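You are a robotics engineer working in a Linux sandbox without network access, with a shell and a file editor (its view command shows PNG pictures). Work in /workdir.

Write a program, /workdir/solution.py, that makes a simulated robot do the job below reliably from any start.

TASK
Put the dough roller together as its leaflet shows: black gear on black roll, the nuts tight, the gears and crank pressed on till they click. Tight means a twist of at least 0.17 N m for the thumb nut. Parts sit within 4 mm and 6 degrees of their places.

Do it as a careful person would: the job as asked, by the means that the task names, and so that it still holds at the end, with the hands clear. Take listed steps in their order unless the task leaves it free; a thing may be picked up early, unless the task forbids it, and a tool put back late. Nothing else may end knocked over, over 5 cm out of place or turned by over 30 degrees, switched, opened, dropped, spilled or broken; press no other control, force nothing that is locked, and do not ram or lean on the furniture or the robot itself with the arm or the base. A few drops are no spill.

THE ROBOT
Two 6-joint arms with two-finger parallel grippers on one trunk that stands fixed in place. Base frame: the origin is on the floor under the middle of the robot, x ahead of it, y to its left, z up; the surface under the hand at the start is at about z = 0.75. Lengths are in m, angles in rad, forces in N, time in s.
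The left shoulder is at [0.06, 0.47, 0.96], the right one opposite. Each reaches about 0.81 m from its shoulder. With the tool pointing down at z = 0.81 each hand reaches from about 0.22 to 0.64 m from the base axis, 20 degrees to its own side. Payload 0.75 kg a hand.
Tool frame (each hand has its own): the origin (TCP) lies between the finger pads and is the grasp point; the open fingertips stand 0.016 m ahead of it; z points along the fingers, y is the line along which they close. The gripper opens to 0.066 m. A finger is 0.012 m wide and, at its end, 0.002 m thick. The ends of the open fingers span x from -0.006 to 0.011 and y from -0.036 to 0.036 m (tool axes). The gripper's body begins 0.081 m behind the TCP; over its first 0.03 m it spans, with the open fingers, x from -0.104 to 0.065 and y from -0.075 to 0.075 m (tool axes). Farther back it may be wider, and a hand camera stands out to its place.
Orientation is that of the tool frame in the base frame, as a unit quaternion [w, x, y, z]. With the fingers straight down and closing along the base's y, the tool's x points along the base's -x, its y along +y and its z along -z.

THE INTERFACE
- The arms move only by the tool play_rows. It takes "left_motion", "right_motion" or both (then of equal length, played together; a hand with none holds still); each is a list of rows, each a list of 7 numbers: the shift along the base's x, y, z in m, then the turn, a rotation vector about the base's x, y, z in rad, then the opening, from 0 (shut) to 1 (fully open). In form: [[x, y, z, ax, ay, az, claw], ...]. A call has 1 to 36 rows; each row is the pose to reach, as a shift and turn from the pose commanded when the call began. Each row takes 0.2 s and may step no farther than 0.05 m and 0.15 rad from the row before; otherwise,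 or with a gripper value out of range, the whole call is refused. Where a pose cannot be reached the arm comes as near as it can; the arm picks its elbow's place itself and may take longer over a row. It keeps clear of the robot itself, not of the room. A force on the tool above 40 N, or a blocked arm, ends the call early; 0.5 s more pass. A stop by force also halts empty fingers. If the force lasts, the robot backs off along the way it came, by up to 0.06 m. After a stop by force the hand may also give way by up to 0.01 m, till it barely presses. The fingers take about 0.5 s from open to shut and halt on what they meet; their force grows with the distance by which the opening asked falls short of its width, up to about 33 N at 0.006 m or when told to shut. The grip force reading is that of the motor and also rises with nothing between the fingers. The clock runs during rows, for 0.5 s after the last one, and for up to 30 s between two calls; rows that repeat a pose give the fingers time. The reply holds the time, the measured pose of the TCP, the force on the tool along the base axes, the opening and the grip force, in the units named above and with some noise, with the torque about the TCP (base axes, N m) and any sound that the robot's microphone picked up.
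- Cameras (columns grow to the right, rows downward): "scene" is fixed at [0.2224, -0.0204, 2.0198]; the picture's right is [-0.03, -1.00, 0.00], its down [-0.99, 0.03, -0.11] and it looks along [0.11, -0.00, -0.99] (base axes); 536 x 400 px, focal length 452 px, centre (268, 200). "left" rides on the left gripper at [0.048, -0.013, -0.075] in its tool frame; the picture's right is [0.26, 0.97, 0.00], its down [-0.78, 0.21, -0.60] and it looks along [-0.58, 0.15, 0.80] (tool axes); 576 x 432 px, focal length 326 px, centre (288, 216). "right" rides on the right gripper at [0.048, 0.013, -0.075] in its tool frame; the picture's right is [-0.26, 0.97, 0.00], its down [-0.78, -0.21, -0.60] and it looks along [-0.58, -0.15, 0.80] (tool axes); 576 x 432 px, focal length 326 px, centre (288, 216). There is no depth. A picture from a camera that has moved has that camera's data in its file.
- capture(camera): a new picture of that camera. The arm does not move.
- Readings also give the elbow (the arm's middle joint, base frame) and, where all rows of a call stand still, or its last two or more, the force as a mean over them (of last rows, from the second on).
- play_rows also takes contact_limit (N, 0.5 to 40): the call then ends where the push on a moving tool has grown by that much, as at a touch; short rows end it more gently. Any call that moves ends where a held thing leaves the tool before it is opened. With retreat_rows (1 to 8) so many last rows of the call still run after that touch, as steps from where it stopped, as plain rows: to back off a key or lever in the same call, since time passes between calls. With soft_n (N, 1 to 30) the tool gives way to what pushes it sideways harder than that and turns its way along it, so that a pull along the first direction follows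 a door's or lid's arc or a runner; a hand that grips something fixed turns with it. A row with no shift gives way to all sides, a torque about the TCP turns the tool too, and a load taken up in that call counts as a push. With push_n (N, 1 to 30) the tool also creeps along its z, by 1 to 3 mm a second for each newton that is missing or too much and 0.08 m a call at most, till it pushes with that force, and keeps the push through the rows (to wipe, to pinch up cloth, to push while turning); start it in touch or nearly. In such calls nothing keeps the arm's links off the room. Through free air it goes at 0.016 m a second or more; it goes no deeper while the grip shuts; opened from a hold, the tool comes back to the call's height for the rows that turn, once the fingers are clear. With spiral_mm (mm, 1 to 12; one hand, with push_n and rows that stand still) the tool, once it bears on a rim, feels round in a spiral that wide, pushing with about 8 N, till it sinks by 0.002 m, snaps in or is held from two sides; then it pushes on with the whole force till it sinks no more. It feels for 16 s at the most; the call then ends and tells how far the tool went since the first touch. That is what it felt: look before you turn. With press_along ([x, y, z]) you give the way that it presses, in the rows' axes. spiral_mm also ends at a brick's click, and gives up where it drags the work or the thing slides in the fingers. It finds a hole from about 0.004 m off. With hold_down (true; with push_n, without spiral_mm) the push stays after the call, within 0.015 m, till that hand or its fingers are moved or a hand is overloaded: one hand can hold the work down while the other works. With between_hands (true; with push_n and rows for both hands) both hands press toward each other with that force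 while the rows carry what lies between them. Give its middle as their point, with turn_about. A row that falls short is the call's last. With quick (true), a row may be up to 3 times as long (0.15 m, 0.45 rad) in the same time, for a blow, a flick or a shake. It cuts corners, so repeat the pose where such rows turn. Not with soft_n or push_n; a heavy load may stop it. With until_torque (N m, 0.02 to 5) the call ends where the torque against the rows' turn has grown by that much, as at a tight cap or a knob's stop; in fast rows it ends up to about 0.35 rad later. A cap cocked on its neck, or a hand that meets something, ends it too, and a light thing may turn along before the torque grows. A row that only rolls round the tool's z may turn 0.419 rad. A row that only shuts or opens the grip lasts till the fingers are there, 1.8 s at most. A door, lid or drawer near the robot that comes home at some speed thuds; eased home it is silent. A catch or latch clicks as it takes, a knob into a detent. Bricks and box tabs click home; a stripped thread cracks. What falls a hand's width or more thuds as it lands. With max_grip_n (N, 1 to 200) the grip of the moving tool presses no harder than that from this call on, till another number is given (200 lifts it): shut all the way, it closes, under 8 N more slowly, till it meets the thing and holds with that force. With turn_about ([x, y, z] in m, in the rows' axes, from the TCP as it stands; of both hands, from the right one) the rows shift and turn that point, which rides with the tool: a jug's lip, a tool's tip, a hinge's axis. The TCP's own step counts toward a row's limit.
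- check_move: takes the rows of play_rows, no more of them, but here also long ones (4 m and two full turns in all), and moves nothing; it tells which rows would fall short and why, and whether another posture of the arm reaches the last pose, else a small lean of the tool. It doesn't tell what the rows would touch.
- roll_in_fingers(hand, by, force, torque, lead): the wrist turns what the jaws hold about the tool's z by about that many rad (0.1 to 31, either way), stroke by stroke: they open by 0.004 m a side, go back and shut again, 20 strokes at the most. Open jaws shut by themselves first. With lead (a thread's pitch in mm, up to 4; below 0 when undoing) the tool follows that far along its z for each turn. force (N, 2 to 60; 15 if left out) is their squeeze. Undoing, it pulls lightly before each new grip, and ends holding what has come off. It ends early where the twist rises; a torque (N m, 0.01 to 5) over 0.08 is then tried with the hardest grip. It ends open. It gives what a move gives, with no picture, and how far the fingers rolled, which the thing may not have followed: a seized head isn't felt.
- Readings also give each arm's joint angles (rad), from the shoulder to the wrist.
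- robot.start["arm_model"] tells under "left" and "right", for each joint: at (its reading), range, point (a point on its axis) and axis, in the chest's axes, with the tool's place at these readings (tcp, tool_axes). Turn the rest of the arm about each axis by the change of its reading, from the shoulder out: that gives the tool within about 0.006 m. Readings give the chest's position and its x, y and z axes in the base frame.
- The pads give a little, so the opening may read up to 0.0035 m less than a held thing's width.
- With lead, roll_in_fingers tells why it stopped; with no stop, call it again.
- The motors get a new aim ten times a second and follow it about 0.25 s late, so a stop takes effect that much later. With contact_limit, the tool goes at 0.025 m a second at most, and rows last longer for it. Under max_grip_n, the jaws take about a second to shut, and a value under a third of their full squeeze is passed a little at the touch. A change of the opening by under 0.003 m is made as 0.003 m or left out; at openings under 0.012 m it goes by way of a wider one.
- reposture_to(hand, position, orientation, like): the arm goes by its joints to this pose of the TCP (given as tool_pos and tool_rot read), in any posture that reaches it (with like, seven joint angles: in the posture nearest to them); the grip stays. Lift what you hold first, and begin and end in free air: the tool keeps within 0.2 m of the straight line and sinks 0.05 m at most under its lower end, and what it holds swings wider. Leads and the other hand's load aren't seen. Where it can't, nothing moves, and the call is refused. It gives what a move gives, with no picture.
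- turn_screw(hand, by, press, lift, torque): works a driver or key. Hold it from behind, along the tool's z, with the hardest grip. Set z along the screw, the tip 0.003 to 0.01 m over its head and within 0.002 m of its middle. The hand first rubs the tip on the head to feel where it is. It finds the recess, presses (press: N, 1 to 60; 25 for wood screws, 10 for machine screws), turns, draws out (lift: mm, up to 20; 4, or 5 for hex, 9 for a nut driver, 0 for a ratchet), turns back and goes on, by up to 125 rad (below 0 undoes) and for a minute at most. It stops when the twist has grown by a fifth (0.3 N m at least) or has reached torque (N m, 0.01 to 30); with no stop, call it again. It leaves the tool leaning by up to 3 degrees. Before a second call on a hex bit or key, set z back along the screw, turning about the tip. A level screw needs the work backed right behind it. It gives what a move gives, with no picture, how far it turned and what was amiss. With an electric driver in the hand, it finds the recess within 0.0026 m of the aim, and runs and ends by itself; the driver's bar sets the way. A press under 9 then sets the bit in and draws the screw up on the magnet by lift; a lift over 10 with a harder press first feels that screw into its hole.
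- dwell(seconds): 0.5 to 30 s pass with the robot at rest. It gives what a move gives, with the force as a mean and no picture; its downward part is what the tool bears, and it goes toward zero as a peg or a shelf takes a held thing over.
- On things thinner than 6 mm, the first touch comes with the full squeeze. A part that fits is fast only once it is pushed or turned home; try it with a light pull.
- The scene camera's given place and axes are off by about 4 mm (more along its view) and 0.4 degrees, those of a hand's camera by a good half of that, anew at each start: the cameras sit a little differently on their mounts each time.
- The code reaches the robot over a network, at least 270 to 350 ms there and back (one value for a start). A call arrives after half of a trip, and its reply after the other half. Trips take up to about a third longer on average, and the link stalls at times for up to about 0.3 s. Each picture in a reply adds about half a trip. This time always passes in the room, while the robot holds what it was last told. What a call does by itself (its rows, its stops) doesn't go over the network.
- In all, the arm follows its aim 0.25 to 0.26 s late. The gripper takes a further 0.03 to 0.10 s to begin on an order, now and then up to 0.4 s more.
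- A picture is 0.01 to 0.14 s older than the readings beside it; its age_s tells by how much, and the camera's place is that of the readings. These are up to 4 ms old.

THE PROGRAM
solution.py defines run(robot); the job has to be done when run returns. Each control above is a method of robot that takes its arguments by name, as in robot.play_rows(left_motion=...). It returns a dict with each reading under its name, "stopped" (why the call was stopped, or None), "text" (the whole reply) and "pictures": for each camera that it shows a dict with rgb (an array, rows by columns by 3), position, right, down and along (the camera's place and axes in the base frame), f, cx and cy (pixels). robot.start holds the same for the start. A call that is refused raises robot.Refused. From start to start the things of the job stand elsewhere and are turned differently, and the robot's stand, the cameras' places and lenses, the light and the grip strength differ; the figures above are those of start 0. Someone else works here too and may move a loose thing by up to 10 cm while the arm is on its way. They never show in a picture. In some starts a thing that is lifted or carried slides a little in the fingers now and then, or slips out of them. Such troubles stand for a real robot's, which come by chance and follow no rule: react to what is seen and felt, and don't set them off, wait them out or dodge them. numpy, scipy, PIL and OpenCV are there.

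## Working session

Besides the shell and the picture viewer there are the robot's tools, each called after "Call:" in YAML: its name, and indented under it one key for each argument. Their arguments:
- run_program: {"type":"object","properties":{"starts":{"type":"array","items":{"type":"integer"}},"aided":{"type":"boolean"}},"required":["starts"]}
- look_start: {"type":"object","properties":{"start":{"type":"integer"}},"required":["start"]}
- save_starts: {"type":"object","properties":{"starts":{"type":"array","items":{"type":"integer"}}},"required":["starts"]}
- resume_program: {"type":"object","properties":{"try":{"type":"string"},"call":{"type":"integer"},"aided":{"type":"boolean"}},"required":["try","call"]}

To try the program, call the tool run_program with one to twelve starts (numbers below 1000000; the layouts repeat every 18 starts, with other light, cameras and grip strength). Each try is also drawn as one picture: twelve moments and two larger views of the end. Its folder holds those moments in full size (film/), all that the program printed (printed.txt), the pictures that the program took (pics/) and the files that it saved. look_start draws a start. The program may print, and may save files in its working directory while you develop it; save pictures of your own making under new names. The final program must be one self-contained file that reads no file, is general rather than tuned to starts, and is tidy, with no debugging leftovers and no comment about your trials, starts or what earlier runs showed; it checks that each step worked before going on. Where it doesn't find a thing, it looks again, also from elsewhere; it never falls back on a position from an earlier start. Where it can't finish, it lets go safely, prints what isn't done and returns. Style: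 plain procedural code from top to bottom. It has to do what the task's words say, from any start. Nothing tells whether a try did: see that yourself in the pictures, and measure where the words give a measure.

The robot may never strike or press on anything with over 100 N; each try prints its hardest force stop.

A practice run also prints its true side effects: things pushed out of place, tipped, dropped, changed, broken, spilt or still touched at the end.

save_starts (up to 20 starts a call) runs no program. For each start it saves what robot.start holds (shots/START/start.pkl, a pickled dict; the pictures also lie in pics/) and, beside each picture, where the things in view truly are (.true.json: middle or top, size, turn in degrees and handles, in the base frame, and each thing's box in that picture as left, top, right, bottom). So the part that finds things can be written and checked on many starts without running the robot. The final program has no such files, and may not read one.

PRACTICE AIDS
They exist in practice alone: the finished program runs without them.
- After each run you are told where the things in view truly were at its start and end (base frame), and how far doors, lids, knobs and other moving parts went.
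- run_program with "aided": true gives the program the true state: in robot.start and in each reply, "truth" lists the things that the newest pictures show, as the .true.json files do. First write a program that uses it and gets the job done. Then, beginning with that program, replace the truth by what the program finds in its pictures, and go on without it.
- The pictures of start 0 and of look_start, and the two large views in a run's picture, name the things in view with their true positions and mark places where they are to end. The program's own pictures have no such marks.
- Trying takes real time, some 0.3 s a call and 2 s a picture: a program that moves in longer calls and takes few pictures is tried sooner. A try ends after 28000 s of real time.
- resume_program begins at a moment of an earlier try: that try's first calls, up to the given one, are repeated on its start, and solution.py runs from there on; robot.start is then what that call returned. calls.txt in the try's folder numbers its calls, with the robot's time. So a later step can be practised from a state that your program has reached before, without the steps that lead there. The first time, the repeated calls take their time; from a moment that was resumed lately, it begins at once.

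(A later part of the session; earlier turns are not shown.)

```bash
cd /workdir && cat src/70_grasps.py src/72_planning.py
```

```text
# ---------------------------------------------------------------- how the parts are held and where they go

def pinch(point, axis, width, bites=(7,), cost=0.0, slack=6, pad=2.5, towards=None, spins=range(0, 360, 15)):
    """Two facing spots on a part, in mm. bites: how far the fingertips may reach past them; slack: the room beside each open finger;
    spins: by how many degrees about the axis the fingers may point away from the direction towards."""
    axis = unit(axis)
    z = np.cross(EX if abs(axis[0]) < 0.9 else EY, axis) if towards is None else towards
    return dict(point=np.array(point) * MM, axis=axis, width=width * MM, bites=np.array(bites) * MM, cost=cost, pad=pad * MM,
                opening=np.clip(width + 2 * slack, 13, 66) * MM, turns=np.c_[np.cross(axis, z), axis, z] @ turns(1, np.radians(spins)))


def across_x(degrees):
    return np.array([0, np.cos(np.radians(degrees)), np.sin(np.radians(degrees))])


ROLL_PINCHES = [pinch((x, 0, 0), EY, 30, (7, 4), abs(x) / 12, 4) for x in (3, -12, 18)]
GEAR_PINCHES = [pinch((19.5, 0, 0), EY, 20.7, (5, 3), 0, 4), pinch((6, 0, 0), EY, 34, (6,), 1.5, 4), pinch((12.1, 0, 0), EX, 24.2, (7,), 2)]
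PINCHES = {
    'frame': [pinch((x, y, 82), EY, 24.8, (8,)) for x in (-70.1, 70.1) for y in (-42.6, 42.6)] + [pinch((x, 0, 58), EX, 15.8, (8,), 0.3) for x in (-70.1, 70.1)],
    'tray': [pinch((x, 60.5, 12), across_x(-5), 4.2, (7, 4), abs(x) / 30, 5) for x in (0, -12, 12, -28, 28)]
            + [pinch((45.5, y, 12), across_x(-5)[[1, 0, 2]], 4.2, (7, 4), abs(y) / 30, 5) for y in (0, -30, 30)],
    'block': [pinch((0, 0, 18), EX, 23, (9, 5)), pinch((0, 22, 9), EX, 23, (6,), 1.2), pinch((0, 0, 13), EZ, 26, (7,), 0.5), pinch((0, 25, 13), EZ, 26, (7,), 1.2)]
             + [pinch((x, 0, 22), EY, 59.2, (4, 2), 1.2) for x in (0, 2)],
    'drive roll': ROLL_PINCHES,
    'idler roll': ROLL_PINCHES,
    'bar': [pinch((0, 0, 15), EX, 12, (4.8, 2.5)), pinch((0, 0, 16), EY, 40, (5, 3), 0.5), pinch((3, 0, 18), EY, 40, (5, 3), 0.7), pinch((0, 0, 10), EZ, 20, (5,), 0.8), pinch((0, 32, 4), EX, 16, (3,), 1.5)],
    'nut': [pinch((0, 0, 11), EY, 24, (7, 4), 0, 5, 0), pinch((0, 0, 8.5), EZ, 17, (6,), 0.8)],
    'white gear': GEAR_PINCHES,
    'black gear': GEAR_PINCHES,
    'cover': [pinch((1, 0, 106), EY, 11.4, (8, 4), 0.6), pinch((1, 0, 106), EX, 20, (8, 4))]
             + [pinch((-7, y, z), EY, 2.5, (6,), 1.5) for y in (-37.75, 37.75) for z in (4, 50)] + [pinch((0, y, 60), EX, 31.4, (8,), 1.5) for y in (-36, 36)]
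             + [pinch((14, y, 55), EY, width, (6,), 1.2, 3) for y, width in ((-31.15, 15.7), (15.4, 47.2))],
    'crank': [pinch((15.5, 0, 0), across_x(a), 19.8, (6, 4), 0, 5) for a in range(0, 180, 15)]
             + [pinch((x, 0, -52), across_x(a), 19.2, (6,), 1.5, 5) for a in range(0, 180, 45) for x in (22, 42)] + [pinch((7.25, 0, -26), EX, 4.5, (4,), 1.5)],
    'guard': [pinch((x, 12, 54), EY, 27.9, (9,), abs(x) / 40) for x in (0, -30, 30)] + [pinch((x, 0, 36), EY, 3.8, (8,), 1) for x in (-42, 42)]
             + [pinch((x, 15, 54), EZ, 4, (5, 2), 0.5 + abs(x) / 60, 4) for x in (0, -44, 44)]
             + [pinch((x, y, z), across_x(a), width, (0, -1.2), cost + abs(x) / 30, 4, towards=across_x(a - 90), spins=(-15, 0, 15))
                for x in (0, -20, 20) for y, z, a, width, cost in ((1.9, 28, 90, 56, 2.5), (7.35, 27.65, 78, 58, 1.5), (11.5, 27.4, 70, 60.8, 1))]
             + [pinch((49.3 * s, 18.3, 54), EZ, 4, (0,), 3, 4, 3.2, EY, (38, -38)) for s in (1, -1)],
    'chute': [pinch((x, y, 54.2 + 0.522 * (y + 25.2)), EX, 2.5, (4.5, 2.5), abs(y) / 40) for x in (-51.45, 51.45) for y in (-15, 3, 21)]
             + [pinch((x, 0, 12), EY, 3.6, (7,), 1 + abs(x) / 60) for x in (0, -45, 45)]
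             + [pinch((0, y, 44.2 + 0.522 * (y + 25.2)), across_x(117.6), 2.7, (7,), 0.5) for y in (-17, 23)]}


def twins_of(shape):
    """The turns that leave a shape looking the same."""
    if shape['round_about'] is not None:
        return poses(np.zeros(3), turns(int(shape['round_about'].argmax()), np.radians(np.arange(0, 360, 15))))
    return poses(np.zeros(3), turns(2, np.radians([0, 180] if shape['twofold'] else [0])))


def grasps_of(shape):
    """All grasps in which the gripper fits round a shape; 'tools' holds the tool's pose in the shape's axes for each twin."""
    if 'grasps' not in shape:
        shape['grasps'], points, known = [], np.vstack([shape['edge'], shape['skin'][::2]]), set()
        for spot in PINCHES[shape['name']]:
            for R in np.vstack([spot['turns'], spot['turns'] * (-1, -1, 1)]):
                for rank, bite in enumerate(spot['bites']):
                    tools = twins_of(shape) @ pose(spot['point'] - R @ (spot['pad'], 0, TIP - bite), R)
                    keys = {tuple(np.round(tool.ravel() * 2000 + 0.123)) for tool in tools}
                    if not keys & known:
                        known |= keys
                        held = apply(inv(tools[0]), points)
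                        if hand_gap(held, spot['width']).min() > -0.0007 and hand_gap(np.vstack([held, held[::3] + 0.015 * EZ]), spot['opening']).min() > 0.0012:
                            shape['grasps'].append(dict(spot, tools=tools, cost=spot['cost'] + 0.3 * rank))
    return shape['grasps']


def seat(name, place, entry, way=-EZ):
    """A part's place in the frame's axes, the way it goes in and how far before its place it first meets something (mm)."""
    return dict(name=name, T=pose(np.array(place) * MM), entry=entry * MM, way=way, thing=None, done=False)


STEPS = ([seat('tray', (0, 0, 11.5), 77)] + [seat('block', (x, 0, 66), 26) for x in (-70.1, 70.1)]
         + [seat('idler roll', (0, 15.5, 84), 20), seat('drive roll', (0, -15.5, 84), 20)] + [seat('bar', (x, 0, 92), 22) for x in (-70.1, 70.1)]
         + [seat('nut', (x, y, 100), 14) for x, y in ((70.1, 44.1), (-70.1, -44.1), (-70.1, 44.1), (70.1, -44.1))]
         + [seat('black gear', (87, 15.5, 84), 22.5, -EX), seat('white gear', (87, -15.5, 84), 50.5, -EX), seat('cover', (98.6, 0, 11.5), 106),
            seat('crank', (117, -15.5, 84), 20.5, -EX), seat('guard', (0, -46.1, 60.5), 27.5), seat('chute', (0, 46.1, 60.5), 27.5)])
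PRESSED = ('black gear', 'white gear', 'crank')
FASTENED = PRESSED + ('nut',)


def frame_pose():
    return things_named('frame')[0]['T']


# ---------------------------------------------------------------- planning who carries a part, and by way of where

HANDS = ('left', 'right')
STAND_OFF = 0.045
HOP_COST = 3.0
STANDS = {'drive roll': (), 'idler roll': (), 'white gear': (EX, -EX), 'black gear': (EX, -EX), 'block': (EZ, EX, EY), 'nut': (EZ, EX),
          'bar': (EZ, EX), 'cover': (EZ, EX, -EX), 'guard': KINDS['guard']['rests'][:1], 'chute': KINDS['chute']['rests'][:2]}


def backed(tool, distance):
    return shifted(tool, -distance * tool[:3, 2])


def posture_cost(q):
    """Postures are poor with the elbow stretched, the wrist straight or a joint near its end."""
    ends = np.minimum(q - LOW, HIGH - q)[..., 3:].min(-1)
    cost = (8 * np.maximum(0.8 - q[..., 2], 0) ** 2 + 10 * np.maximum(0.6 - np.abs(q[..., 4]), 0) ** 2 + 20 * np.maximum(0.35 - ends, 0) ** 2
            + 100 * np.maximum(q[..., 1] - HIGH[1] + 0.12, 0) ** 2 + 0.3 * (np.abs(q[..., 3]) > 1.9))
    return np.where((q[..., 2] > 0.45) & (np.abs(q[..., 4]) > 0.22) & (ends > 0.1), cost, np.inf)


def lean_cost(tools, way):
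    return 0.8 * (1 - tools[..., :3, 2] @ unit(way))


def stance(arm, tool, grasp, way, cloud, stand_off=STAND_OFF, caution=1):
    """The cost and posture of holding a part that comes or leaves along the way, with room for the open hand to come and go."""
    tools = np.array([tool, backed(tool, stand_off / 3), backed(tool, stand_off), shifted(tool, -way / 2), shifted(tool, -way)])
    gap = hand_room(tools[:1], grasp['opening'], cloud, 0.006)[0]
    if gap < 0.0008:
        return np.inf, None
    qs = postures(arm, tools)
    costs = np.where(np.abs(qs - qs[0]).max((0, 2)) < 0.8, posture_cost(qs[0]), np.inf)
    costs[~((qs[..., 2] > 0.38) & (qs[..., 4] * np.sign(qs[0, :, 4]) > 0.15)).all(0)] = np.inf
    for k in np.argsort(costs):
        if costs[k] < np.inf and arm_room(arm, qs[:, k], True).min() > 0.008:
            gap = min(gap, hand_room(tools[1:3], grasp['opening'], cloud, 0.006).min(), hand_room(tools[[0, 3, 4]], grasp['width'], cloud, 0.006).min())
            if gap > 0.0008:
                return lean_cost(tool, way) + caution * (costs[k] + 0.08 * max(5 - gap / MM, 0) ** 2), qs[0, k]
    return np.inf, None


def site(places, way, grasps, extra=0.0, caution=1):
    """Some poses of a part, with a first, hopeful cost for each hand, grasp and twin. With caution, awkward holds cost more."""
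    places, tools = np.reshape(places, (-1, 4, 4)), np.array([grasp['tools'] for grasp in grasps])
    costs = np.full((len(places), 2) + tools.shape[:2], np.inf, np.float32)
    corners = np.c_[hand_points(0.013)[[0, 1, 2, 3, 4, 5, 6, 7] + list(range(48, 84))], np.ones(44)]
    for k, T in enumerate(places):
        placed = T @ tools
        fits = (placed[..., 2, :] @ corners.T).min(-1) > TABLE_Z - 0.003
        for h, hand in enumerate(HANDS):
            near = fits & (norm(placed[..., :3, :] @ (0, 0, -0.2, 1) - ARMS[hand]['shoulder']) < 0.603)
            if near.any():
                costs[k, h][near] = caution * posture_cost(postures(ARMS[hand], placed[near])).min(1) + lean_cost(placed[near], way)
    extra = np.zeros(len(places)) + extra
    costs += extra[:, None, None, None]
    return dict(places=places, way=way, extra=extra, costs=costs, least=costs.min(3), known={}, stand_off=STAND_OFF, caution=caution)


def free_spots(radius, cloud, keep_out):
    """Flat, free spots for a thing of this size: some near each arm and some that both may reach. Also how tight each is."""
    cells = MAP[::3, ::3].reshape(-1, 3).astype(float)
    ring = cells[:, None] + np.c_[circle(radius + 0.004, sides=8), np.zeros(8)]
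    floors = floor_under(ring)
    cells[:, 2] = floors[:, 0]
    freedom = np.minimum(cKDTree(np.vstack([cloud, keep_out])[:, :2]).query(cells[:, :2])[0] - radius, room_gap(cells + 0.1 * EZ) - radius)
    good = (np.ptp(floors, axis=1) == 0) & (cells[:, 2] < BOARD_Z + 0.001) & on_table(cells, radius + 0.012) & (freedom > 0.006)
    good &= room_gap(ring + 0.02 * EZ).min(1) > 0.004
    cells, tightness = cells[good], np.maximum(1 - freedom[good] / 0.05, 0)
    left, right = (norm(cells - ARMS[hand]['shoulder'] * (1, 1, 0) - cells * EZ) for hand in HANDS)
    chosen = []
    for distance, count in ((np.abs(left - 0.45), 3), (np.abs(right - 0.45), 3), (np.maximum(left, right), 4), (left + right + np.maximum(left - 0.57, 0) * 3, 2),
                            (left + right + np.maximum(right - 0.57, 0) * 3, 2)):
        merits = -distance - 0.08 * tightness ** 2
        for _ in range(count if len(cells) else 0):
            for k in chosen:
                merits[norm(cells - cells[k]) < 0.05] = -np.inf
            chosen += [merits.argmax()] * int(merits.max() > -np.inf)
    return cells[chosen], tightness[chosen]


def staging(shape, grasps, cloud, keep_out=np.zeros((0, 3))):
    """Poses in which a part may be put down for a while."""
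    places, extra = [], []
    for up in STANDS.get(shape['name'], shape['rests']):
        corners = (shape['corners'] - shape['middle']) @ upright_turn(up).T
        turning = shape['round_about'] is None or abs(up @ shape['round_about']) < 0.9
        yaws = turns(2, np.radians(np.arange(0, 180 if shape['twofold'] and up[2] > 0.9 else 360, 30 if turning else 360)))
        for spot, tightness in zip(*free_spots(norm(corners[:, :2]).max(), cloud, keep_out)):
            for R in yaws @ upright_turn(up):
                places.append(pose(spot - corners[:, 2].min() * EZ - R @ shape['middle'], R))
                extra.append(0.3 * tightness)
    return site(places, -0.04 * EZ, grasps, np.array(extra), 3)


def settle(where, k, h, g, grasps, cloud):
    """Checks the best twin of a hopeful entry in full. Returns the cost, the tool's pose and the posture once it has stood the check."""
    twin = where['costs'][k, h, g].argmin()
    if (k, h, g, twin) in where['known']:
        return where['known'][k, h, g, twin]
    tool = where['places'][k] @ grasps[g]['tools'][twin]
    cost, q = stance(ARMS[HANDS[h]], tool, grasps[g], where['way'], nearby(cloud, tool[None, :3, 3], 0.27), where['stand_off'], where['caution'])
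    where['known'][k, h, g, twin] = dict(tool=tool, q=q, T=tool @ inv(grasps[g]['tools'][0]), arm=ARMS[HANDS[h]], grasp=grasps[g], place=k)
    where['costs'][k, h, g, twin] = cost + where['extra'][k]
    where['least'][k, h, g] = where['costs'][k, h, g].min()
    return None


def cheapest_way(start, between, goal, grasps, cloud):
    """The cheapest chain of holds from the start to the goal, through up to three places between. Returns its cost and its holds."""
    own = np.array([grasp['cost'] for grasp in grasps], np.float32)
    for _ in range(3000):
        onward, resting = [goal['least'].min(0, initial=np.inf) + own], []
        for _ in range(3 if between and len(between['places']) else 0):
            resting.append((between['least'] + onward[-1]).min((1, 2)))
            onward.append((between['least'] + resting[-1][:, None, None]).min(0) + own + HOP_COST)
        totals = start['least'][0] + np.array(onward)
        hops, h, g = np.unravel_index(totals.argmin(), totals.shape)
        if totals.min() == np.inf:
            break
        entries = [(start, 0, h, g)]
        for level in range(hops - 1, -1, -1):
            k = (between['least'][:, h, g] + resting[level]).argmin()
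            entries.append((between, k, h, g))
            h, g = np.unravel_index((between['least'][k] + onward[level]).argmin(), onward[level].shape)
            entries.append((between, k, h, g))
        entries.append((goal, goal['least'][:, h, g].argmin(), h, g))
        holds = [settle(*entry, grasps, cloud) for entry in entries]
        if all(holds):
            return totals.min(), holds
    return np.inf, None


def seat_site(steps, grasps):
    """Some seats for one kind of part as a goal. The crank may go on turned about its shaft; a nut needs the tool along its stud."""
    step, places = steps[0], frame_pose() @ np.array([step['T'] for step in steps])
    way = frame_pose()[:3, :3] @ step['way']
    if step['name'] == 'crank':
        angles = np.radians(np.arange(-120, 121, 15))
        return site(places @ poses(np.zeros(3), turns(0, angles)), way * (step['entry'] + 0.015), grasps, 0.5 * np.abs(angles))
    goal = site(places, way * (step['entry'] + 0.015), grasps)
    if step['name'] == 'guard':
        goal['stand_off'] = 0.4 * STAND_OFF
    if step['name'] == 'nut':
        askew = np.array([grasp['tools'][0][2, 2] > -0.99 for grasp in grasps])
        goal['costs'][:, :, askew] = goal['least'][:, :, askew] = np.inf
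    return goal


def plan(thing, steps, ignored=()):
    """The first carry toward one of some seats: the holds at its start and end, and the step if the end is that step's seat."""
    grasps, cloud = grasps_of(thing['shape']), obstacles(thing, *ignored)
    start, goal = site(thing['T'], way_out(thing), grasps), seat_site(steps, grasps)
    cost, holds = cheapest_way(start, None, goal, grasps, cloud)
    if cost > HOP_COST + 1.5 and not thing.get('started'):
        cost, holds = cheapest_way(start, staging(thing['shape'], grasps, cloud), goal, grasps, cloud)
    if not holds:
        return dict(cost=np.inf)
    return dict(cost=cost, start=holds[0], end=holds[1], step=steps[holds[1]['place'] % len(steps)] if len(holds) == 2 else None)


def way_out(thing):
    """The way along which a part came to where it is: back along it the part comes free. A started part is only eased."""
    way = thing.get('way', -0.045 * EZ)
    return unit(way) * (1e-4 if thing['shape']['name'] in FASTENED else 0.011) if thing.get('started') else way
```

```bash
cd /workdir && cat src/75_handling.py
```

```text
# ---------------------------------------------------------------- picking up and putting down

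def sight(thing):
    """Looks once more at a part that the hand is about to take. Returns its pose as this hand sees it from here."""
    shape, views, others = thing['shape'], thing['views'], all_but(thing)
    lean = 0.004 if lies_flat(shape, thing['T']) else 0.05
    found = fit(views, shape, thing['T'], belief([0.004] * 3 + [lean, lean, 0.1]), (10, 7, 5, 3, 2), others, 1.8)
    last = judge(views[-1:], shape, dict(counts=found['counts'][-1:], edges=found['edges'][-1:], seen=found['seen'][-1:]), others)
    note('  sight', round(last['quality'], 2), found['counts'][-1], difference(found['seen'][-1], thing['T'])[:3] * 1000)  #dev
    snap('sight', views[-1:], shape, found['seen'][-1:])  #dev
    if last['quality'] < 0.3 or mismatch(shape, found['seen'][-1], thing['T']) > 0.012:
        raise Setback(f"the {shape['name']} is not where it was")
    return aligned(shape, found['seen'][-1], thing['T'])


def grip(arm, grasp):
    """Shuts the fingers and checks that they have met something as wide as the grasp."""
    set_fingers(arm, 0, 2)
    note('  grip', round(arm['width'] * 1000, 1), 'of', round(grasp['width'] * 1000, 1))  #dev
    return max(grasp['width'] - 0.005, 0.3 * grasp['width']) < arm['width'] < grasp['width'] + 0.004


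def let_go(arm, opening):
    """Eases the arm, opens the fingers and draws the hand back."""
    thing, arm['held'] = arm['held'], None
    if thing:
        thing.update(T=tool_of(arm) @ thing['in hand'], state='loose', views=[])
    follow(arm, arm['q'], hold=0)
    set_fingers(arm, opening, 2)
    tools = np.array([backed(tool_of(arm), share * STAND_OFF) for share in (1, 0.7, 0.4, 0.2)])
    rooms = np.where(np.isfinite(postures(arm, tools)).any((1, 2)), hand_room(tools, opening, obstacles()), -1)
    glide(arm, tools[np.minimum(rooms, 0.003).argmax()], 0.008)


def approach(thing, hold):
    """Brings the open hand round a part, steered by its camera. Returns the part's pose as the hand last saw it."""
    arm, grasp, shape = hold['arm'], hold['grasp'], thing['shape']
    on_part, T = inv(thing['T']) @ hold['tool'], thing['T']
    park(other_arm(arm))
    arm['claw'] = grasp['opening'] / OPEN
    travel(arm, straight(arm, backed(hold['tool'], STAND_OFF), 0.02, hold['q'])[-1])
    near = 0.004 + min(0.02, np.max(TIP - apply(inv(on_part), shape['corners'])[:, 2]))
    for distance in (near + 0.004, near):
        thing['views'] = thing['views'][-3:] + [look(arm['hand'])]
        T = sight(thing)
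        tool = T @ on_part
        if distance > near:
            glide(arm, backed(tool, distance))
        else:
            line_up(arm, backed(tool, distance), tool[:3, 3], tool[:3, 2], 0.02, max(0.0005, (grasp['opening'] - grasp['width']) / 12))
    low = room_gap(apply(hold['tool'], hand_points(grasp['opening'])[:8])).min() < 0.0012
    glide(arm, shifted(tool, -0.004 * EZ * low), 0.005, None if low else 0.0012)
    note('  at grasp', difference(tool_of(arm), tool)[:3] * 1000, 'low' * int(low))  #dev
    return T


def centred(tool, T, grasp):
    """The part's pose in tool axes once the shutting fingers have squared it between them."""
    in_hand = inv(tool) @ T
    planned = inv(grasp['tools'][0])
    point, axis = apply(in_hand, grasp['point']), in_hand[:3, :3] @ planned[1, :3]
    return nudged(in_hand, np.r_[-point[1] * EY, np.cross(axis, EY)], point)


def has_lost(arm):
    return arm['width'] < max(arm['held']['gripped'] - 0.0045, 0.4 * arm['held']['gripped'])


def check_grip(arm):
    """Notices if the fingers have lost what they held."""
    thing = arm['held']
    if thing and has_lost(arm):
        T = tool_of(arm) @ thing['in hand']
        corners = apply(T, thing['shape']['corners'])
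        thing.update(state='loose', started=False, views=[], T=shifted(T, -EZ * (corners[:, 2] - floor_under(corners)).min()))
        thing.pop('way', None)
        thing['grasp']['cost'] += 1
        arm['held'] = None
        raise Setback(f"the {thing['shape']['name']} has slipped out of the fingers")


def see_held(arm, view):
    """Finds the held part's pose in the fingers. It is taken to lie as it was gripped unless the picture clearly says otherwise."""
    check_grip(arm)
    thing, tool = arm['held'], tool_pose(arm, view['joints'][arm['hand']])
    shape, expected, pad = thing['shape'], tool @ thing['as gripped'], apply(tool, (0, 0, 0.01))
    L, others = lever(expected[:3, 3], pad), all_but(thing)

    def fitted(slide, spin, spreads, reaches):
        guess = nudged(expected, np.r_[tool[:3, [0, 2]] @ slide, spin * tool[:3, 1]], pad)
        return judge([view], shape, fit([view], shape, guess, L.T @ belief(spreads, tool[:3, :3]) @ L, reaches, others, 0.05), others)
    found = fitted((0, 0), 0, [0.001, 0.0003, 0.001, 0.005, 0.006, 0.005], (9, 6, 4, 3, 2))
    doubtful = found['quality'] < 0.9 * thing.get('held quality', 0.62)
    fits = [fitted((0, 0), spin, [0.002, 0.0004, 0.002, 0.04, 0.06, 0.03], (16, 11, 7, 4, 3, 2)) for spin in [0] + [0.1, -0.1, 0.25, -0.25] * int(doubtful)]
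    fits += [fitted(slide, 0, [0.003, 0.0004, 0.003, 0.01, 0.02, 0.01], (14, 10, 7, 4, 3, 2)) for slide in list(circle(0.006, sides=6)) * int(doubtful)]
    slid = max(fits, key=lambda f: f['quality'])
    note('  held', round(found['quality'], 2), round(slid['quality'], 2), found['counts'], len(fits), *[difference(inv(tool) @ aligned(shape, f['T'], expected), thing['as gripped']) * [1000, 1000, 1000, 57, 57, 57] for f in (found, slid)], round(arm['width'] * 1000, 1))  #dev
    if slid['quality'] > max(found['quality'] + 0.04, 0.3):
        if mismatch(shape, slid['T'], found['T']) > 0.002:
            thing['correction'] = np.eye(4)
        found = slid
        thing['as gripped'] = inv(tool) @ aligned(shape, slid['T'], expected)
    snap('held', [view], shape, found['seen'], others)  #dev
    if found['quality'] > 0.25:
        thing['in hand'] = inv(tool) @ aligned(shape, found['T'], expected) @ thing['correction']
        thing['held quality'] = max(found['quality'], thing.get('held quality', 0.62) - 0.03)
    thing['T'] = tool @ thing['in hand']


def pick(thing, hold):
    arm, grasp = hold['arm'], hold['grasp']
    twin = inv(thing['T']) @ hold['T']
    T = approach(thing, hold) @ twin
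    tool = tool_of(arm)
    if not grip(arm, grasp):
        grasp['cost'] += 0.5
        let_go(arm, grasp['opening'])
        raise Setback(f"the fingers missed the {thing['shape']['name']}")
    thing.pop('held quality', None)
    thing.update({'state': 'held', 'gripped': arm['width'], 'grasp': grasp, 'taken from': hold, 'correction': np.eye(4)})
    thing['in hand'] = thing['as gripped'] = centred(tool, T, grasp)
    arm['held'] = thing
    glide(arm, shifted(tool_of(arm), -way_out(thing)), 0.006)
    thing.pop('way', None)
    see_held(arm, look(arm['hand']))


def tool_for(arm, T):
    return T @ inv(arm['held']['in hand'])


def carry_to(arm, T, like):
    """Carries the held part through free air to a pose and looks at it there."""
    travel(arm, nearest_posture(arm, tool_for(arm, T), like))
    view = look(arm['hand'])
    see_held(arm, view)
    return view


def set_down(arm, hold):
    """Stands the held part on the table."""
    thing = arm['held']
    thing.pop('way', None)
    carry_to(arm, shifted(hold['T'], 0.035 * EZ), hold['q'])
    glide(arm, tool_for(arm, shifted(hold['T'], 0.004 * EZ)), 0.008)
    for depth in (0.003, 0.006):
        goal = tool_for(arm, shifted(hold['T'], -depth * EZ))
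        follow(arm, straight(arm, goal, 0.002))
        note('  down', depth, difference(tool_of(arm), goal)[:3] * 1000)  #dev
        if tool_of(arm)[2, 3] - goal[2, 3] > 0.002:
            break
    let_go(arm, thing['grasp']['opening'])
    thing['T'] = settled(thing['shape'], thing['T'])


def put_down(arm):
    """Frees the hand: stands the part on a free spot as it is held now, or else puts it back."""
    thing = arm['held']
    grasps, cloud = [dict(thing['grasp'], tools=twins_of(thing['shape']) @ inv(thing['in hand']))], obstacles()
    where, h, hold = staging(thing['shape'], grasps, cloud), HANDS.index(arm['hand']), None
    while not hold and where['least'][:, h].min(initial=np.inf) < np.inf:
        hold = settle(where, where['least'][:, h, 0].argmin(), h, 0, grasps, cloud)
    set_down(arm, hold or thing['taken from'])


def touch_height(tool, points):
    """How far the shut hand has to be raised from this pose so that it only just touches some points, and the point that it touches."""
    for height in np.arange(-0.004, 0.016, 0.0007):
        gaps = hand_gap(apply(inv(shifted(tool, height * EZ)), points), 0)
        if gaps.min() > 0.0005:
            return height, points[gaps.argmin()]
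    return np.inf, points[0]


def drag_merit(points, way, cloud):
    """How much a part gains by sliding this way: it comes nearer to an arm, or into the open. Minus infinity if the way is blocked."""
    track = points + way * np.linspace(0, 1, 6)[:, None, None]
    gaps = np.minimum(cloud.query(track)[0], track[..., 1] - TABLE['right']).min(1)
    steps_up = floor_under(track + unit(way) * 0.004) > np.maximum(track[..., 2] - 0.001, floor_under(points) + 0.001)
    if gaps[1:].min() < min(gaps[0], 0.012) or steps_up.any() or not on_table(track[-1], 0.01).all():
        return -np.inf
    before, after = (max(min(norm((p.mean(0) - arm['shoulder'])[:2]) for arm in ARMS.values()), 0.52) for p in track[[0, -1]])
    return before - after + min(gaps[-1], 0.04) - min(gaps[0], 0.04)


def draw_nearer(thing):
    """Slides a part that can't be gripped where it lies, with the shut fingers pressed on it where that won't tip it over."""
    arm, shape, cloud = nearer_arm(middle_of(thing)), thing['shape'], obstacles(thing)
    points, options = apply(thing['T'], np.vstack([shape['edge'], shape['skin']])), []
    heights, tree = points[:, 2] - floor_under(points), cKDTree(cloud)
    feet = cv2.convexHull((points[heights < heights.min() + 0.003, :2] / MM).astype(np.float32))
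    ways = [np.r_[way, 0] for length in (0.04, 0.07, 0.1, 0.14) for way in circle(length)]
    merits = np.array([drag_merit(points[::4], way, tree) for way in ways])
    for k in RNG.choice(np.argsort(-merits)[:8], 600):
        tip, way = points[RNG.integers(len(points))], ways[k]
        out = tip - arm['shoulder']
        R = turns(2, np.arctan2(out[1], out[0]) + RNG.normal(0, 0.3)) @ turns(1, np.pi - RNG.uniform(0, 1)) @ turns(2, np.pi * RNG.integers(2))
        tool = pose(tip - R @ (0.003, 0, TIP), R)
        if merits[k] > -np.inf and np.isfinite(postures(arm, shifted(tool, 0.01 * unit(out)))).any():
            near = nearby(points, tip[None], 0.04)
            (height, touch), ahead = touch_height(tool, near), touch_height(shifted(tool, 0.004 * unit(way)), near)[0]
            foot = touch + unit(way) * 0.6 * (touch[2] - floor_under(touch[None])[0])
            margin = cv2.pointPolygonTest(feet, tuple(foot[:2] / MM), True) * MM
            if max(height, ahead) < np.inf:
                lever_arm = abs(np.cross(unit(way), touch - points.mean(0))[2])
                tool, righting = shifted(tool, height * EZ), np.cross(R[:, 2], -EZ) * 4 * max(-way @ unit(out), 0)
                options.append((0.3 * merits[k] + min(margin, 0.012) + 3 * min(margin, 0) + 3 * min(ahead - height, 0.002) - 0.3 * lever_arm,
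                                tool, nudged(tool, np.r_[way, righting], touch), way))
    shut = dict(opening=0, width=0)
    for merit, first, last, way in sorted(options, key=lambda option: -option[0])[:80]:
        q, end = (stance(arm, tool, shut, -0.03 * EZ, cloud, 0.003)[1] for tool in (first, last))
        if q is not None and end is not None and np.abs(q - end).max() < 1.2:
            break
    else:
        raise Setback(f"no way to take hold of the {shape['name']}")
    note('DRAG', shape['name'], round(merit * 1000), way * 1000, first[:3, 2], apply(inv(thing['T']), apply(first, (0.003, 0, TIP))) * 1000)  #dev
    park(other_arm(arm))
    arm['claw'] = 0.0
    travel(arm, straight(arm, shifted(first, 0.03 * EZ), 0.02, q)[-1])
    thing['views'] = thing['views'][-3:] + [look(arm['hand'])]
    error = sight(thing)[:3, 3] - thing['T'][:3, 3]
    glide(arm, shifted(first, error + 0.008 * EZ), 0.008, 0.002)
    for tool, height, step in ((first, -0.006, 0.003), (last, -0.006, 0.005), (last, 0.03, 0.008)):
        follow(arm, straight(arm, shifted(tool, error + height * EZ), step))
        note('  dragging', difference(tool_of(arm), shifted(tool, error + height * EZ))[:3] * 1000, felt(arm))  #dev
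    thing.update(T=shifted(thing['T'], way), views=[])
```

```bash
cd /workdir && cat src/80_fitting.py
```

```text
# ---------------------------------------------------------------- putting parts into their seats

GIVE = np.array([6.4, 3.5, 2.2, 14, 7.4, 75]) * 1e-3
NUT_TWIST = 0.3
WRIST_END = 2.7


def move_frame(T):
    """The frame has been shifted, and with it all that is mounted on it."""
    frame = things_named('frame')[0]
    shift = lying_at(T[:3, 3], np.arctan2(T[1, 0], T[0, 0])) @ inv(lying_at(frame['T'][:3, 3], np.arctan2(frame['T'][1, 0], frame['T'][0, 0])))
    for thing in [frame] + [step['thing'] for step in STEPS if step['thing']]:
        thing['T'] = shift @ thing['T']


def fit_frame(views, others=()):
    """The frame in some views: where it is believed to be or, if that fits clearly better, shifted."""
    frame = things_named('frame')[0]
    fits = [fit(views, frame['shape'], frame['T'], belief([spread, spread, 0.0003, 0.001, 0.001, 5 * spread]), reaches, all_but(frame) + list(others), 2)
            for spread, reaches in ((0.001, (10, 7, 5, 3, 2)), (0.008, (26, 18, 12, 8, 5, 3, 2)))]
    steady, moved = (found['edges'] @ found['counts'] / (found['counts'].sum() + 20) for found in fits)
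    found = fits[int(moved > steady + 0.03)]
    note('  frame', round(steady, 2), round(moved, 2), found['counts'], difference(found['seen'][-1], frame['T']) * [1000, 1000, 1000, 57, 57, 57])  #dev
    snap('frame', views, frame['shape'], found['seen'], all_but(frame))  #dev
    if max(steady, moved) < 0.22 and found['counts'].sum() > 200:
        frame['lost'] = True
        raise Setback('the frame is not where it was')
    if moved > max(steady + 0.1, 0.55) and found['counts'].sum() > 200 and mismatch(frame['shape'], fits[1]['T'], frame['T']) > 0.008:
        note('FRAME MOVED')  #dev
        move_frame(fits[1]['T'])
    return found


def frame_seen(view):
    """The frame's pose as this view shows it, which takes the arm's remaining error out."""
    found = fit_frame([view])
    return found['seen'][0] if found['edges'][0] > 0.25 and found['counts'][0] > 30 else frame_pose()


def anchor(views, others=()):
    """Sets the cameras' poses right by the frame in their pictures."""
    found = fit_frame(views, others)
    for view, seen, edges, count in zip(views, found['seen'], found['edges'], found['counts']):
        if edges > 0.25 and count > 30:
            view['T'] = frame_pose() @ inv(seen) @ view['T']


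def second_look(arm):
    """One camera tells badly how far off the held part is. The other hand's looks from the side, and the part's pose is corrected."""
    thing, helper = arm['held'], other_arm(arm)
    fingers = [solid + EY * arm['width'] / 2 for solid in KINDS['finger']['solids']]
    gripper = dict(shape=make_shape(mirrored(fingers, 1) + [box(*(corners.T.ravel() / MM)) for corners in BODY], 20), T=tool_of(arm))
    others = all_but(thing) + [gripper]
    views = close_views(helper, marks_of(thing), 2, others, [dict(T=tool_of(arm) @ arm['mount'])])
    views.append(look(arm['hand']))
    see_held(arm, views[-1])
    in_camera = inv(views[-1]['T']) @ thing['T']
    anchor(views, [gripper])
    own = views[-1]['T'] @ in_camera
    fits = [judge(views, thing['shape'], fit(views, thing['shape'], own, belief([0.004] * 3 + [0.03] * 3), reaches, others, 0.5), others)
            for reaches in ((6, 4, 3, 2), (14, 10, 7, 5, 3, 2))]
    found = max(fits, key=lambda f: f['quality'])
    note('  second look', round(found['quality'], 2), found['counts'], found['edges'], difference(inv(frame_pose()) @ aligned(thing['shape'], found['T'], own), inv(frame_pose()) @ own) * [1000, 1000, 1000, 57, 57, 57], truth_error(thing['shape'], found['T']))  #dev
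    snap('second', views, thing['shape'], found['seen'], others)  #dev
    if found['quality'] > 0.3 and found['counts'][:-1].sum() > 25:
        change = inv(own) @ aligned(thing['shape'], found['T'], own)
        thing.update({'correction': thing['correction'] @ change, 'in hand': thing['in hand'] @ change})
    park(helper)


def leading_point(shape, T, way):
    """The middle of the side of a part that goes in first."""
    corners = apply(T, shape['corners'])
    return T[:3, 3] + way * np.max((corners - T[:3, 3]) @ way)


def left_to_go(arm, T, way):
    return (T[:3, 3] - (tool_of(arm) @ arm['held']['in hand'])[:3, 3]) @ way


def seat_seen(arm, place, step):
    """Looks at the held part and the frame. Returns the pose of the seat (place, in the frame's axes) and the way in."""
    view = look(arm['hand'])
    see_held(arm, view)
    frame = frame_seen(view)
    return frame @ place, frame[:3, :3] @ step['way']


def hover(arm, place, step, height, within=0.4 * MM):
    """Lines the held part up with its seat, at a height before it."""
    shape = arm['held']['shape']
    for _ in range(3):
        T, way = seat_seen(arm, place, step)
        tool = tool_for(arm, shifted(T, -way * height))
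        far = miss(arm, tool)
        if far > 0.003:
            glide(arm, tool, 0.006)
        line_up(arm, tool, leading_point(shape, shifted(T, -way * height), way), way, min(shape['radius'], 0.05), within)
        if far < 15 * within:
            break
    return T, way


def come_before(arm, hold, place, step):
    """Carries the held part to where it is still clear of the frame, and lines it up there."""
    T, way, cloud = frame_pose() @ place, frame_pose()[:3, :3] @ step['way'], obstacles()
    if hand_room(tool_for(arm, T)[None], arm['held']['grasp']['opening'], cloud)[0] < -0.0015:
        raise Setback(f"the {step['name']} has turned too far in the fingers")
    height = step['entry'] + 0.013
    q = nearest_posture(arm, tool_for(arm, shifted(T, -way * height)), hold['q'])
    while clearance(arm, q, arm['width'], cloud)[0] < 0.009 and height < step['entry'] + 0.05:
        if not np.any(np.abs(postures(arm, tool_for(arm, shifted(T, -way * (height + 0.005))))[0] - q).max(1) < 0.5):
            break
        height += 0.005
        q = nearest_posture(arm, tool_for(arm, shifted(T, -way * height)), q)
    travel(arm, q)
    if height > step['entry'] + 0.014:
        hover(arm, place, step, height, 0.8 * MM)


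def rub(arm, way, radius):
    """Takes the held part round a small loop with the light joints, while it bears gently along the way."""
    shape, centre, along = arm['held']['shape'], arm['q'], np.outer(way, way)
    point = leading_point(shape, tool_of(arm) @ arm['held']['in hand'], way)
    J, outward = jacobian(arm, centre, point), unit(np.cross(way, point - arm['shoulder']))
    weights = np.block([[np.eye(3), 0 * along], [0 * along, min(shape['radius'], 0.05) * (0.35 * np.eye(3) + 0.65 * along)]])
    angles = np.linspace(0, 2 * np.pi, 17)[:, None]
    ring = np.cos(angles) * outward + np.sin(angles) * np.cross(way, outward)
    loop = np.c_[radius * ring, np.sin(3 * angles) * way * min(0.4 * radius / shape['radius'], 0.03)]
    A = weights @ J
    qs = centre + np.linalg.solve(A.T @ A + np.diag([1e-5, 10, 2e-3, 1e-5, 1e-5, 1e-5]), A.T @ weights @ loop.T).T
    ways = np.clip(np.diff(np.vstack([centre, qs]), axis=0) / 0.0006, -1, 1) * (1, 0, 1, 1, 1, 1)
    ways[0, 2] = 0
    aims = resting_aim(arm, qs) + 0.9 * ways * friction_band(arm, centre) + GIVE * ((4 * way + 0.6 * np.cross(way, ring)) @ J[:3])
    play({arm['hand']: np.vstack([aims, resting_aim(arm, qs[-1]) + GIVE * (4 * way @ J[:3])])})


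def feel_in(arm, T, way, end, enough):
    """Slides the held part on till it is so far from its seat (end), in short steps that keep any touch gentle.
    Where it is held up farther out than is enough, it is rubbed round the spot till it slips in."""
    radii, left = [0.003, 0.0022, 0.0013], left_to_go(arm, T, way)
    log = []  #dev
    while left > end and not has_lost(arm):
        stride = np.clip(left - end + 0.001, 0.0025, 0.0035)
        follow(arm, straight(arm, tool_for(arm, shifted(T, -way * (left - stride))), 0.0018), hold=1)
        log.append(where(arm, T, way))  #dev
        if left - left_to_go(arm, T, way) < 0.35 * stride:
            if left_to_go(arm, T, way) < enough or not radii:
                break
            rub(arm, way, radii.pop())
            log.append('R' + where(arm, T, way))  #dev
        left = left_to_go(arm, T, way)
    note('  feel', 3 - len(radii), ' '.join(log))  #dev


def enter(arm, place, step, entry, end, enough):
    """Puts the held part in from a height (entry) and looks whether it has come far enough. Returns the seat's pose and the way in."""
    across = np.eye(3)[np.abs(step['way']) < 0.5]
    for attempt, offset in enumerate(np.vstack([np.zeros((3, 2)), circle(0.002, sides=4)]) @ across):
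        if attempt == 2:
            second_look(arm)
        T, way = hover(arm, shifted(place, offset), step, entry + 0.003)
        feel_in(arm, T, way, end, enough)
        seen, way = seat_seen(arm, place, step)
        note('  entry', step['name'], attempt, round(left_to_go(arm, T, way) * 1000, 1), 'seen', where(arm, seen, way), 'of', enough * 1000)  #dev
        if left_to_go(arm, seen, way) < enough + min(attempt, 2) * MM:
            return seen, way
        glide(arm, shifted(tool_of(arm), -way * max(entry + 0.004 - left_to_go(arm, seen, way), 0.005)), 0.005)
    raise Setback(f"the {step['name']} does not go in")


def start_in(arm, place, step, started):
    """Brings the held part as far as it goes without force. The cover passes the nuts and the gears a little aside."""
    name, entry = step['name'], 0.008 if started else step['entry']
    if started and name in FASTENED:
        return seat_seen(arm, place, step)
    if name in PRESSED:
        return enter(arm, place, step, entry, entry - 0.009, entry - 0.006)
    if name == 'nut':
        return enter(arm, place, step, entry, 0.003, 0.009)
    if name == 'cover':
        return enter(arm, shifted(place, 0.0025 * EX), step, entry, 0.0105, 0.0125)
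    return enter(arm, place, step, entry, -0.004, 0.003)


def lower_cover(arm, T, way):
    """Leans the cover's outer wall on the boss that guides it and slides it down."""
    T = shifted(T, -0.004 * T[:3, 0])
    glide(arm, tool_for(arm, shifted(T, -way * 0.0105)))
    feel_in(arm, T, way, -0.004, 0.003)
    return True


def press_on(arm, T, way):
    """Presses a gear or the crank along its shaft till it snaps home. The joints are aimed so that the push is straight."""
    SOUNDS.clear()
    force, left = 0, left_to_go(arm, T, way)
    for _ in range(40):
        stride = 0.008 if left > 0.012 else 0.003
        aims = aims_along(arm, straight(arm, tool_for(arm, shifted(T, -way * (left - stride))), 0.002))[0]
        play({arm['hand']: aims + GIVE * (way @ jacobian(arm, arm['q'], T[:3, 3] - way * left)[:3]) * force})
        gone, left = left - left_to_go(arm, T, way), left_to_go(arm, T, way)
        note('  press', force, 'left', round(left * 1000, 1), felt(arm), difference(tool_of(arm), tool_for(arm, shifted(T, -way * left))) * [1000, 1000, 1000, 57, 57, 57])  #dev
        if any('snap' in sound or 'click' in sound for sound in SOUNDS):
            return True
        if force > 42 or left < -0.012 or has_lost(arm):
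            break
        force = force + 4 if gone < 0.4 * stride else max(force - 2 * (gone > stride), 0)
    return False


def tighten(arm):
    """Turns on in small steps with the full grip. Returns whether the twist rose to what a tight nut takes."""
    set_fingers(arm, 0, max_grip_n=200)
    twists = [0]
    for turned in range(16):
        reply = spin(arm, 0.06 if twists[-1] < 0.18 else 0.03)
        twists.append(-np.array(reply[arm['hand'] + '_torque']) @ tool_of(arm)[:3, 2])
        note('   twist', round(twists[-1], 2), round(arm['q'][5], 3))  #dev
        if twists[-1] > NUT_TWIST or (turned > 3 and twists[-1] < 0.11):
            break
    return max(twists) > NUT_TWIST - 0.05


def screw_on(arm, T, way):
    """Runs a nut down its stud with strokes of the wrist and tightens it. The fingertips stay above the bar's rib."""
    turned = 0
    for _ in range(14):
        set_fingers(arm, 0, max_grip_n=15)
        if arm['width'] < 0.019:
            break
        before = arm['q'][5] * arm['side']
        stopped = spin(arm, max(WRIST_END - 0.6 - before, 0.01), until_torque=0.12)['stopped']
        turned += arm['q'][5] * arm['side'] - before
        note('  stroke', round(turned, 1), bool(stopped), in_frame(arm), felt(arm))  #dev
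        if (stopped or turned > 36 or arm['held'].get('started')) and tighten(arm):
            return True
        set_fingers(arm, 0.0315, max_grip_n=200)
        R = tool_of(arm)[:3, :3]
        tool = pose(T[:3, 3] - way * (0.0095 + TIP), turn(np.cross(R[:, 2], way)) @ R)
        if miss(arm, tool) > 0.0018:
            glide(arm, tool, 0.004, 0.0015)
        spin(arm, -WRIST_END - arm['q'][5] * arm['side'])
    return False


def drive_home(arm, T, way, name):
    """Finishes what was started. Returns whether it felt right; the part stays where it is in any case."""
    finish = press_on if name in PRESSED else {'nut': screw_on, 'cover': lower_cover}.get(name)
    try:
        return not finish or finish(arm, T, way)
    except Setback as setback:
        note('SETBACK in finishing', setback)  #dev
        return False


def is_seated(step, offset):
    """Whether a part is in its place. The rolls have some end play, which the gears and the crank share. A nut's lean can't be told."""
    play = 0.003 * (step['name'] in PRESSED or 'roll' in step['name'])
    shift = offset[:3] - np.clip(offset[0], -play, play) * EX
    return norm(shift[:2]) < 0.003 and abs(shift[2]) < 0.0028 and (step['name'] == 'nut' or norm(offset[3:]) < 0.075)


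def check_seat(arm, thing, step):
    """Measures how a part sits in the frame. Returns its offset from its place (a shift and a turn in the frame's axes),
    or None if it is not clearly seen there."""
    shape, others, views = thing['shape'], all_but(thing), [look(arm['hand'])]
    home = aligned(shape, frame_pose() @ step['T'], thing['T'])

    def fitted(T, spreads, reaches):
        prior = belief(spreads, frame_pose()[:3, :3])
        return judge(views, shape, fit(views, shape, T, prior, reaches, others, 0.5), others)
    for count in (1, 2):
        views += close_views(arm, marks_of(thing), count, others, views)
        anchor(views)
        free = max([fitted(T, [0.004] * 3 + [0.08] * 3, (12, 8, 6, 4, 3, 2)) for T in (home, thing['T'])], key=lambda f: f['quality'])
        slid = shifted(home, np.clip(free['T'][:3, 3] - home[:3, 3], -0.004, 0.004) * (1, 1, 0))
        seated = max([fitted(T, [0.002, 0.002, 0.0005, 0.005, 0.005, 0.02], (5, 4, 3, 2)) for T in (home, slid)], key=lambda f: f['quality'])
        found = free if free['quality'] > seated['quality'] + 0.04 else seated
        T = aligned(shape, found['T'], home)
        offset = difference(inv(frame_pose()) @ T, inv(frame_pose()) @ home)
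        note('  seat', round(seated['quality'], 2), round(free['quality'], 2), found['counts'], offset * [1000, 1000, 1000, 57, 57, 57], 'truth', truth_seat(step))  #dev
        snap('seat', views[-count - 1:], shape, found['seen'][-count - 1:], others)  #dev
        if found['quality'] > 0.4 and is_seated(step, offset):
            break
    if found['quality'] < 0.33:
        return None
    thing.update(T=T, views=views)
    return offset
```

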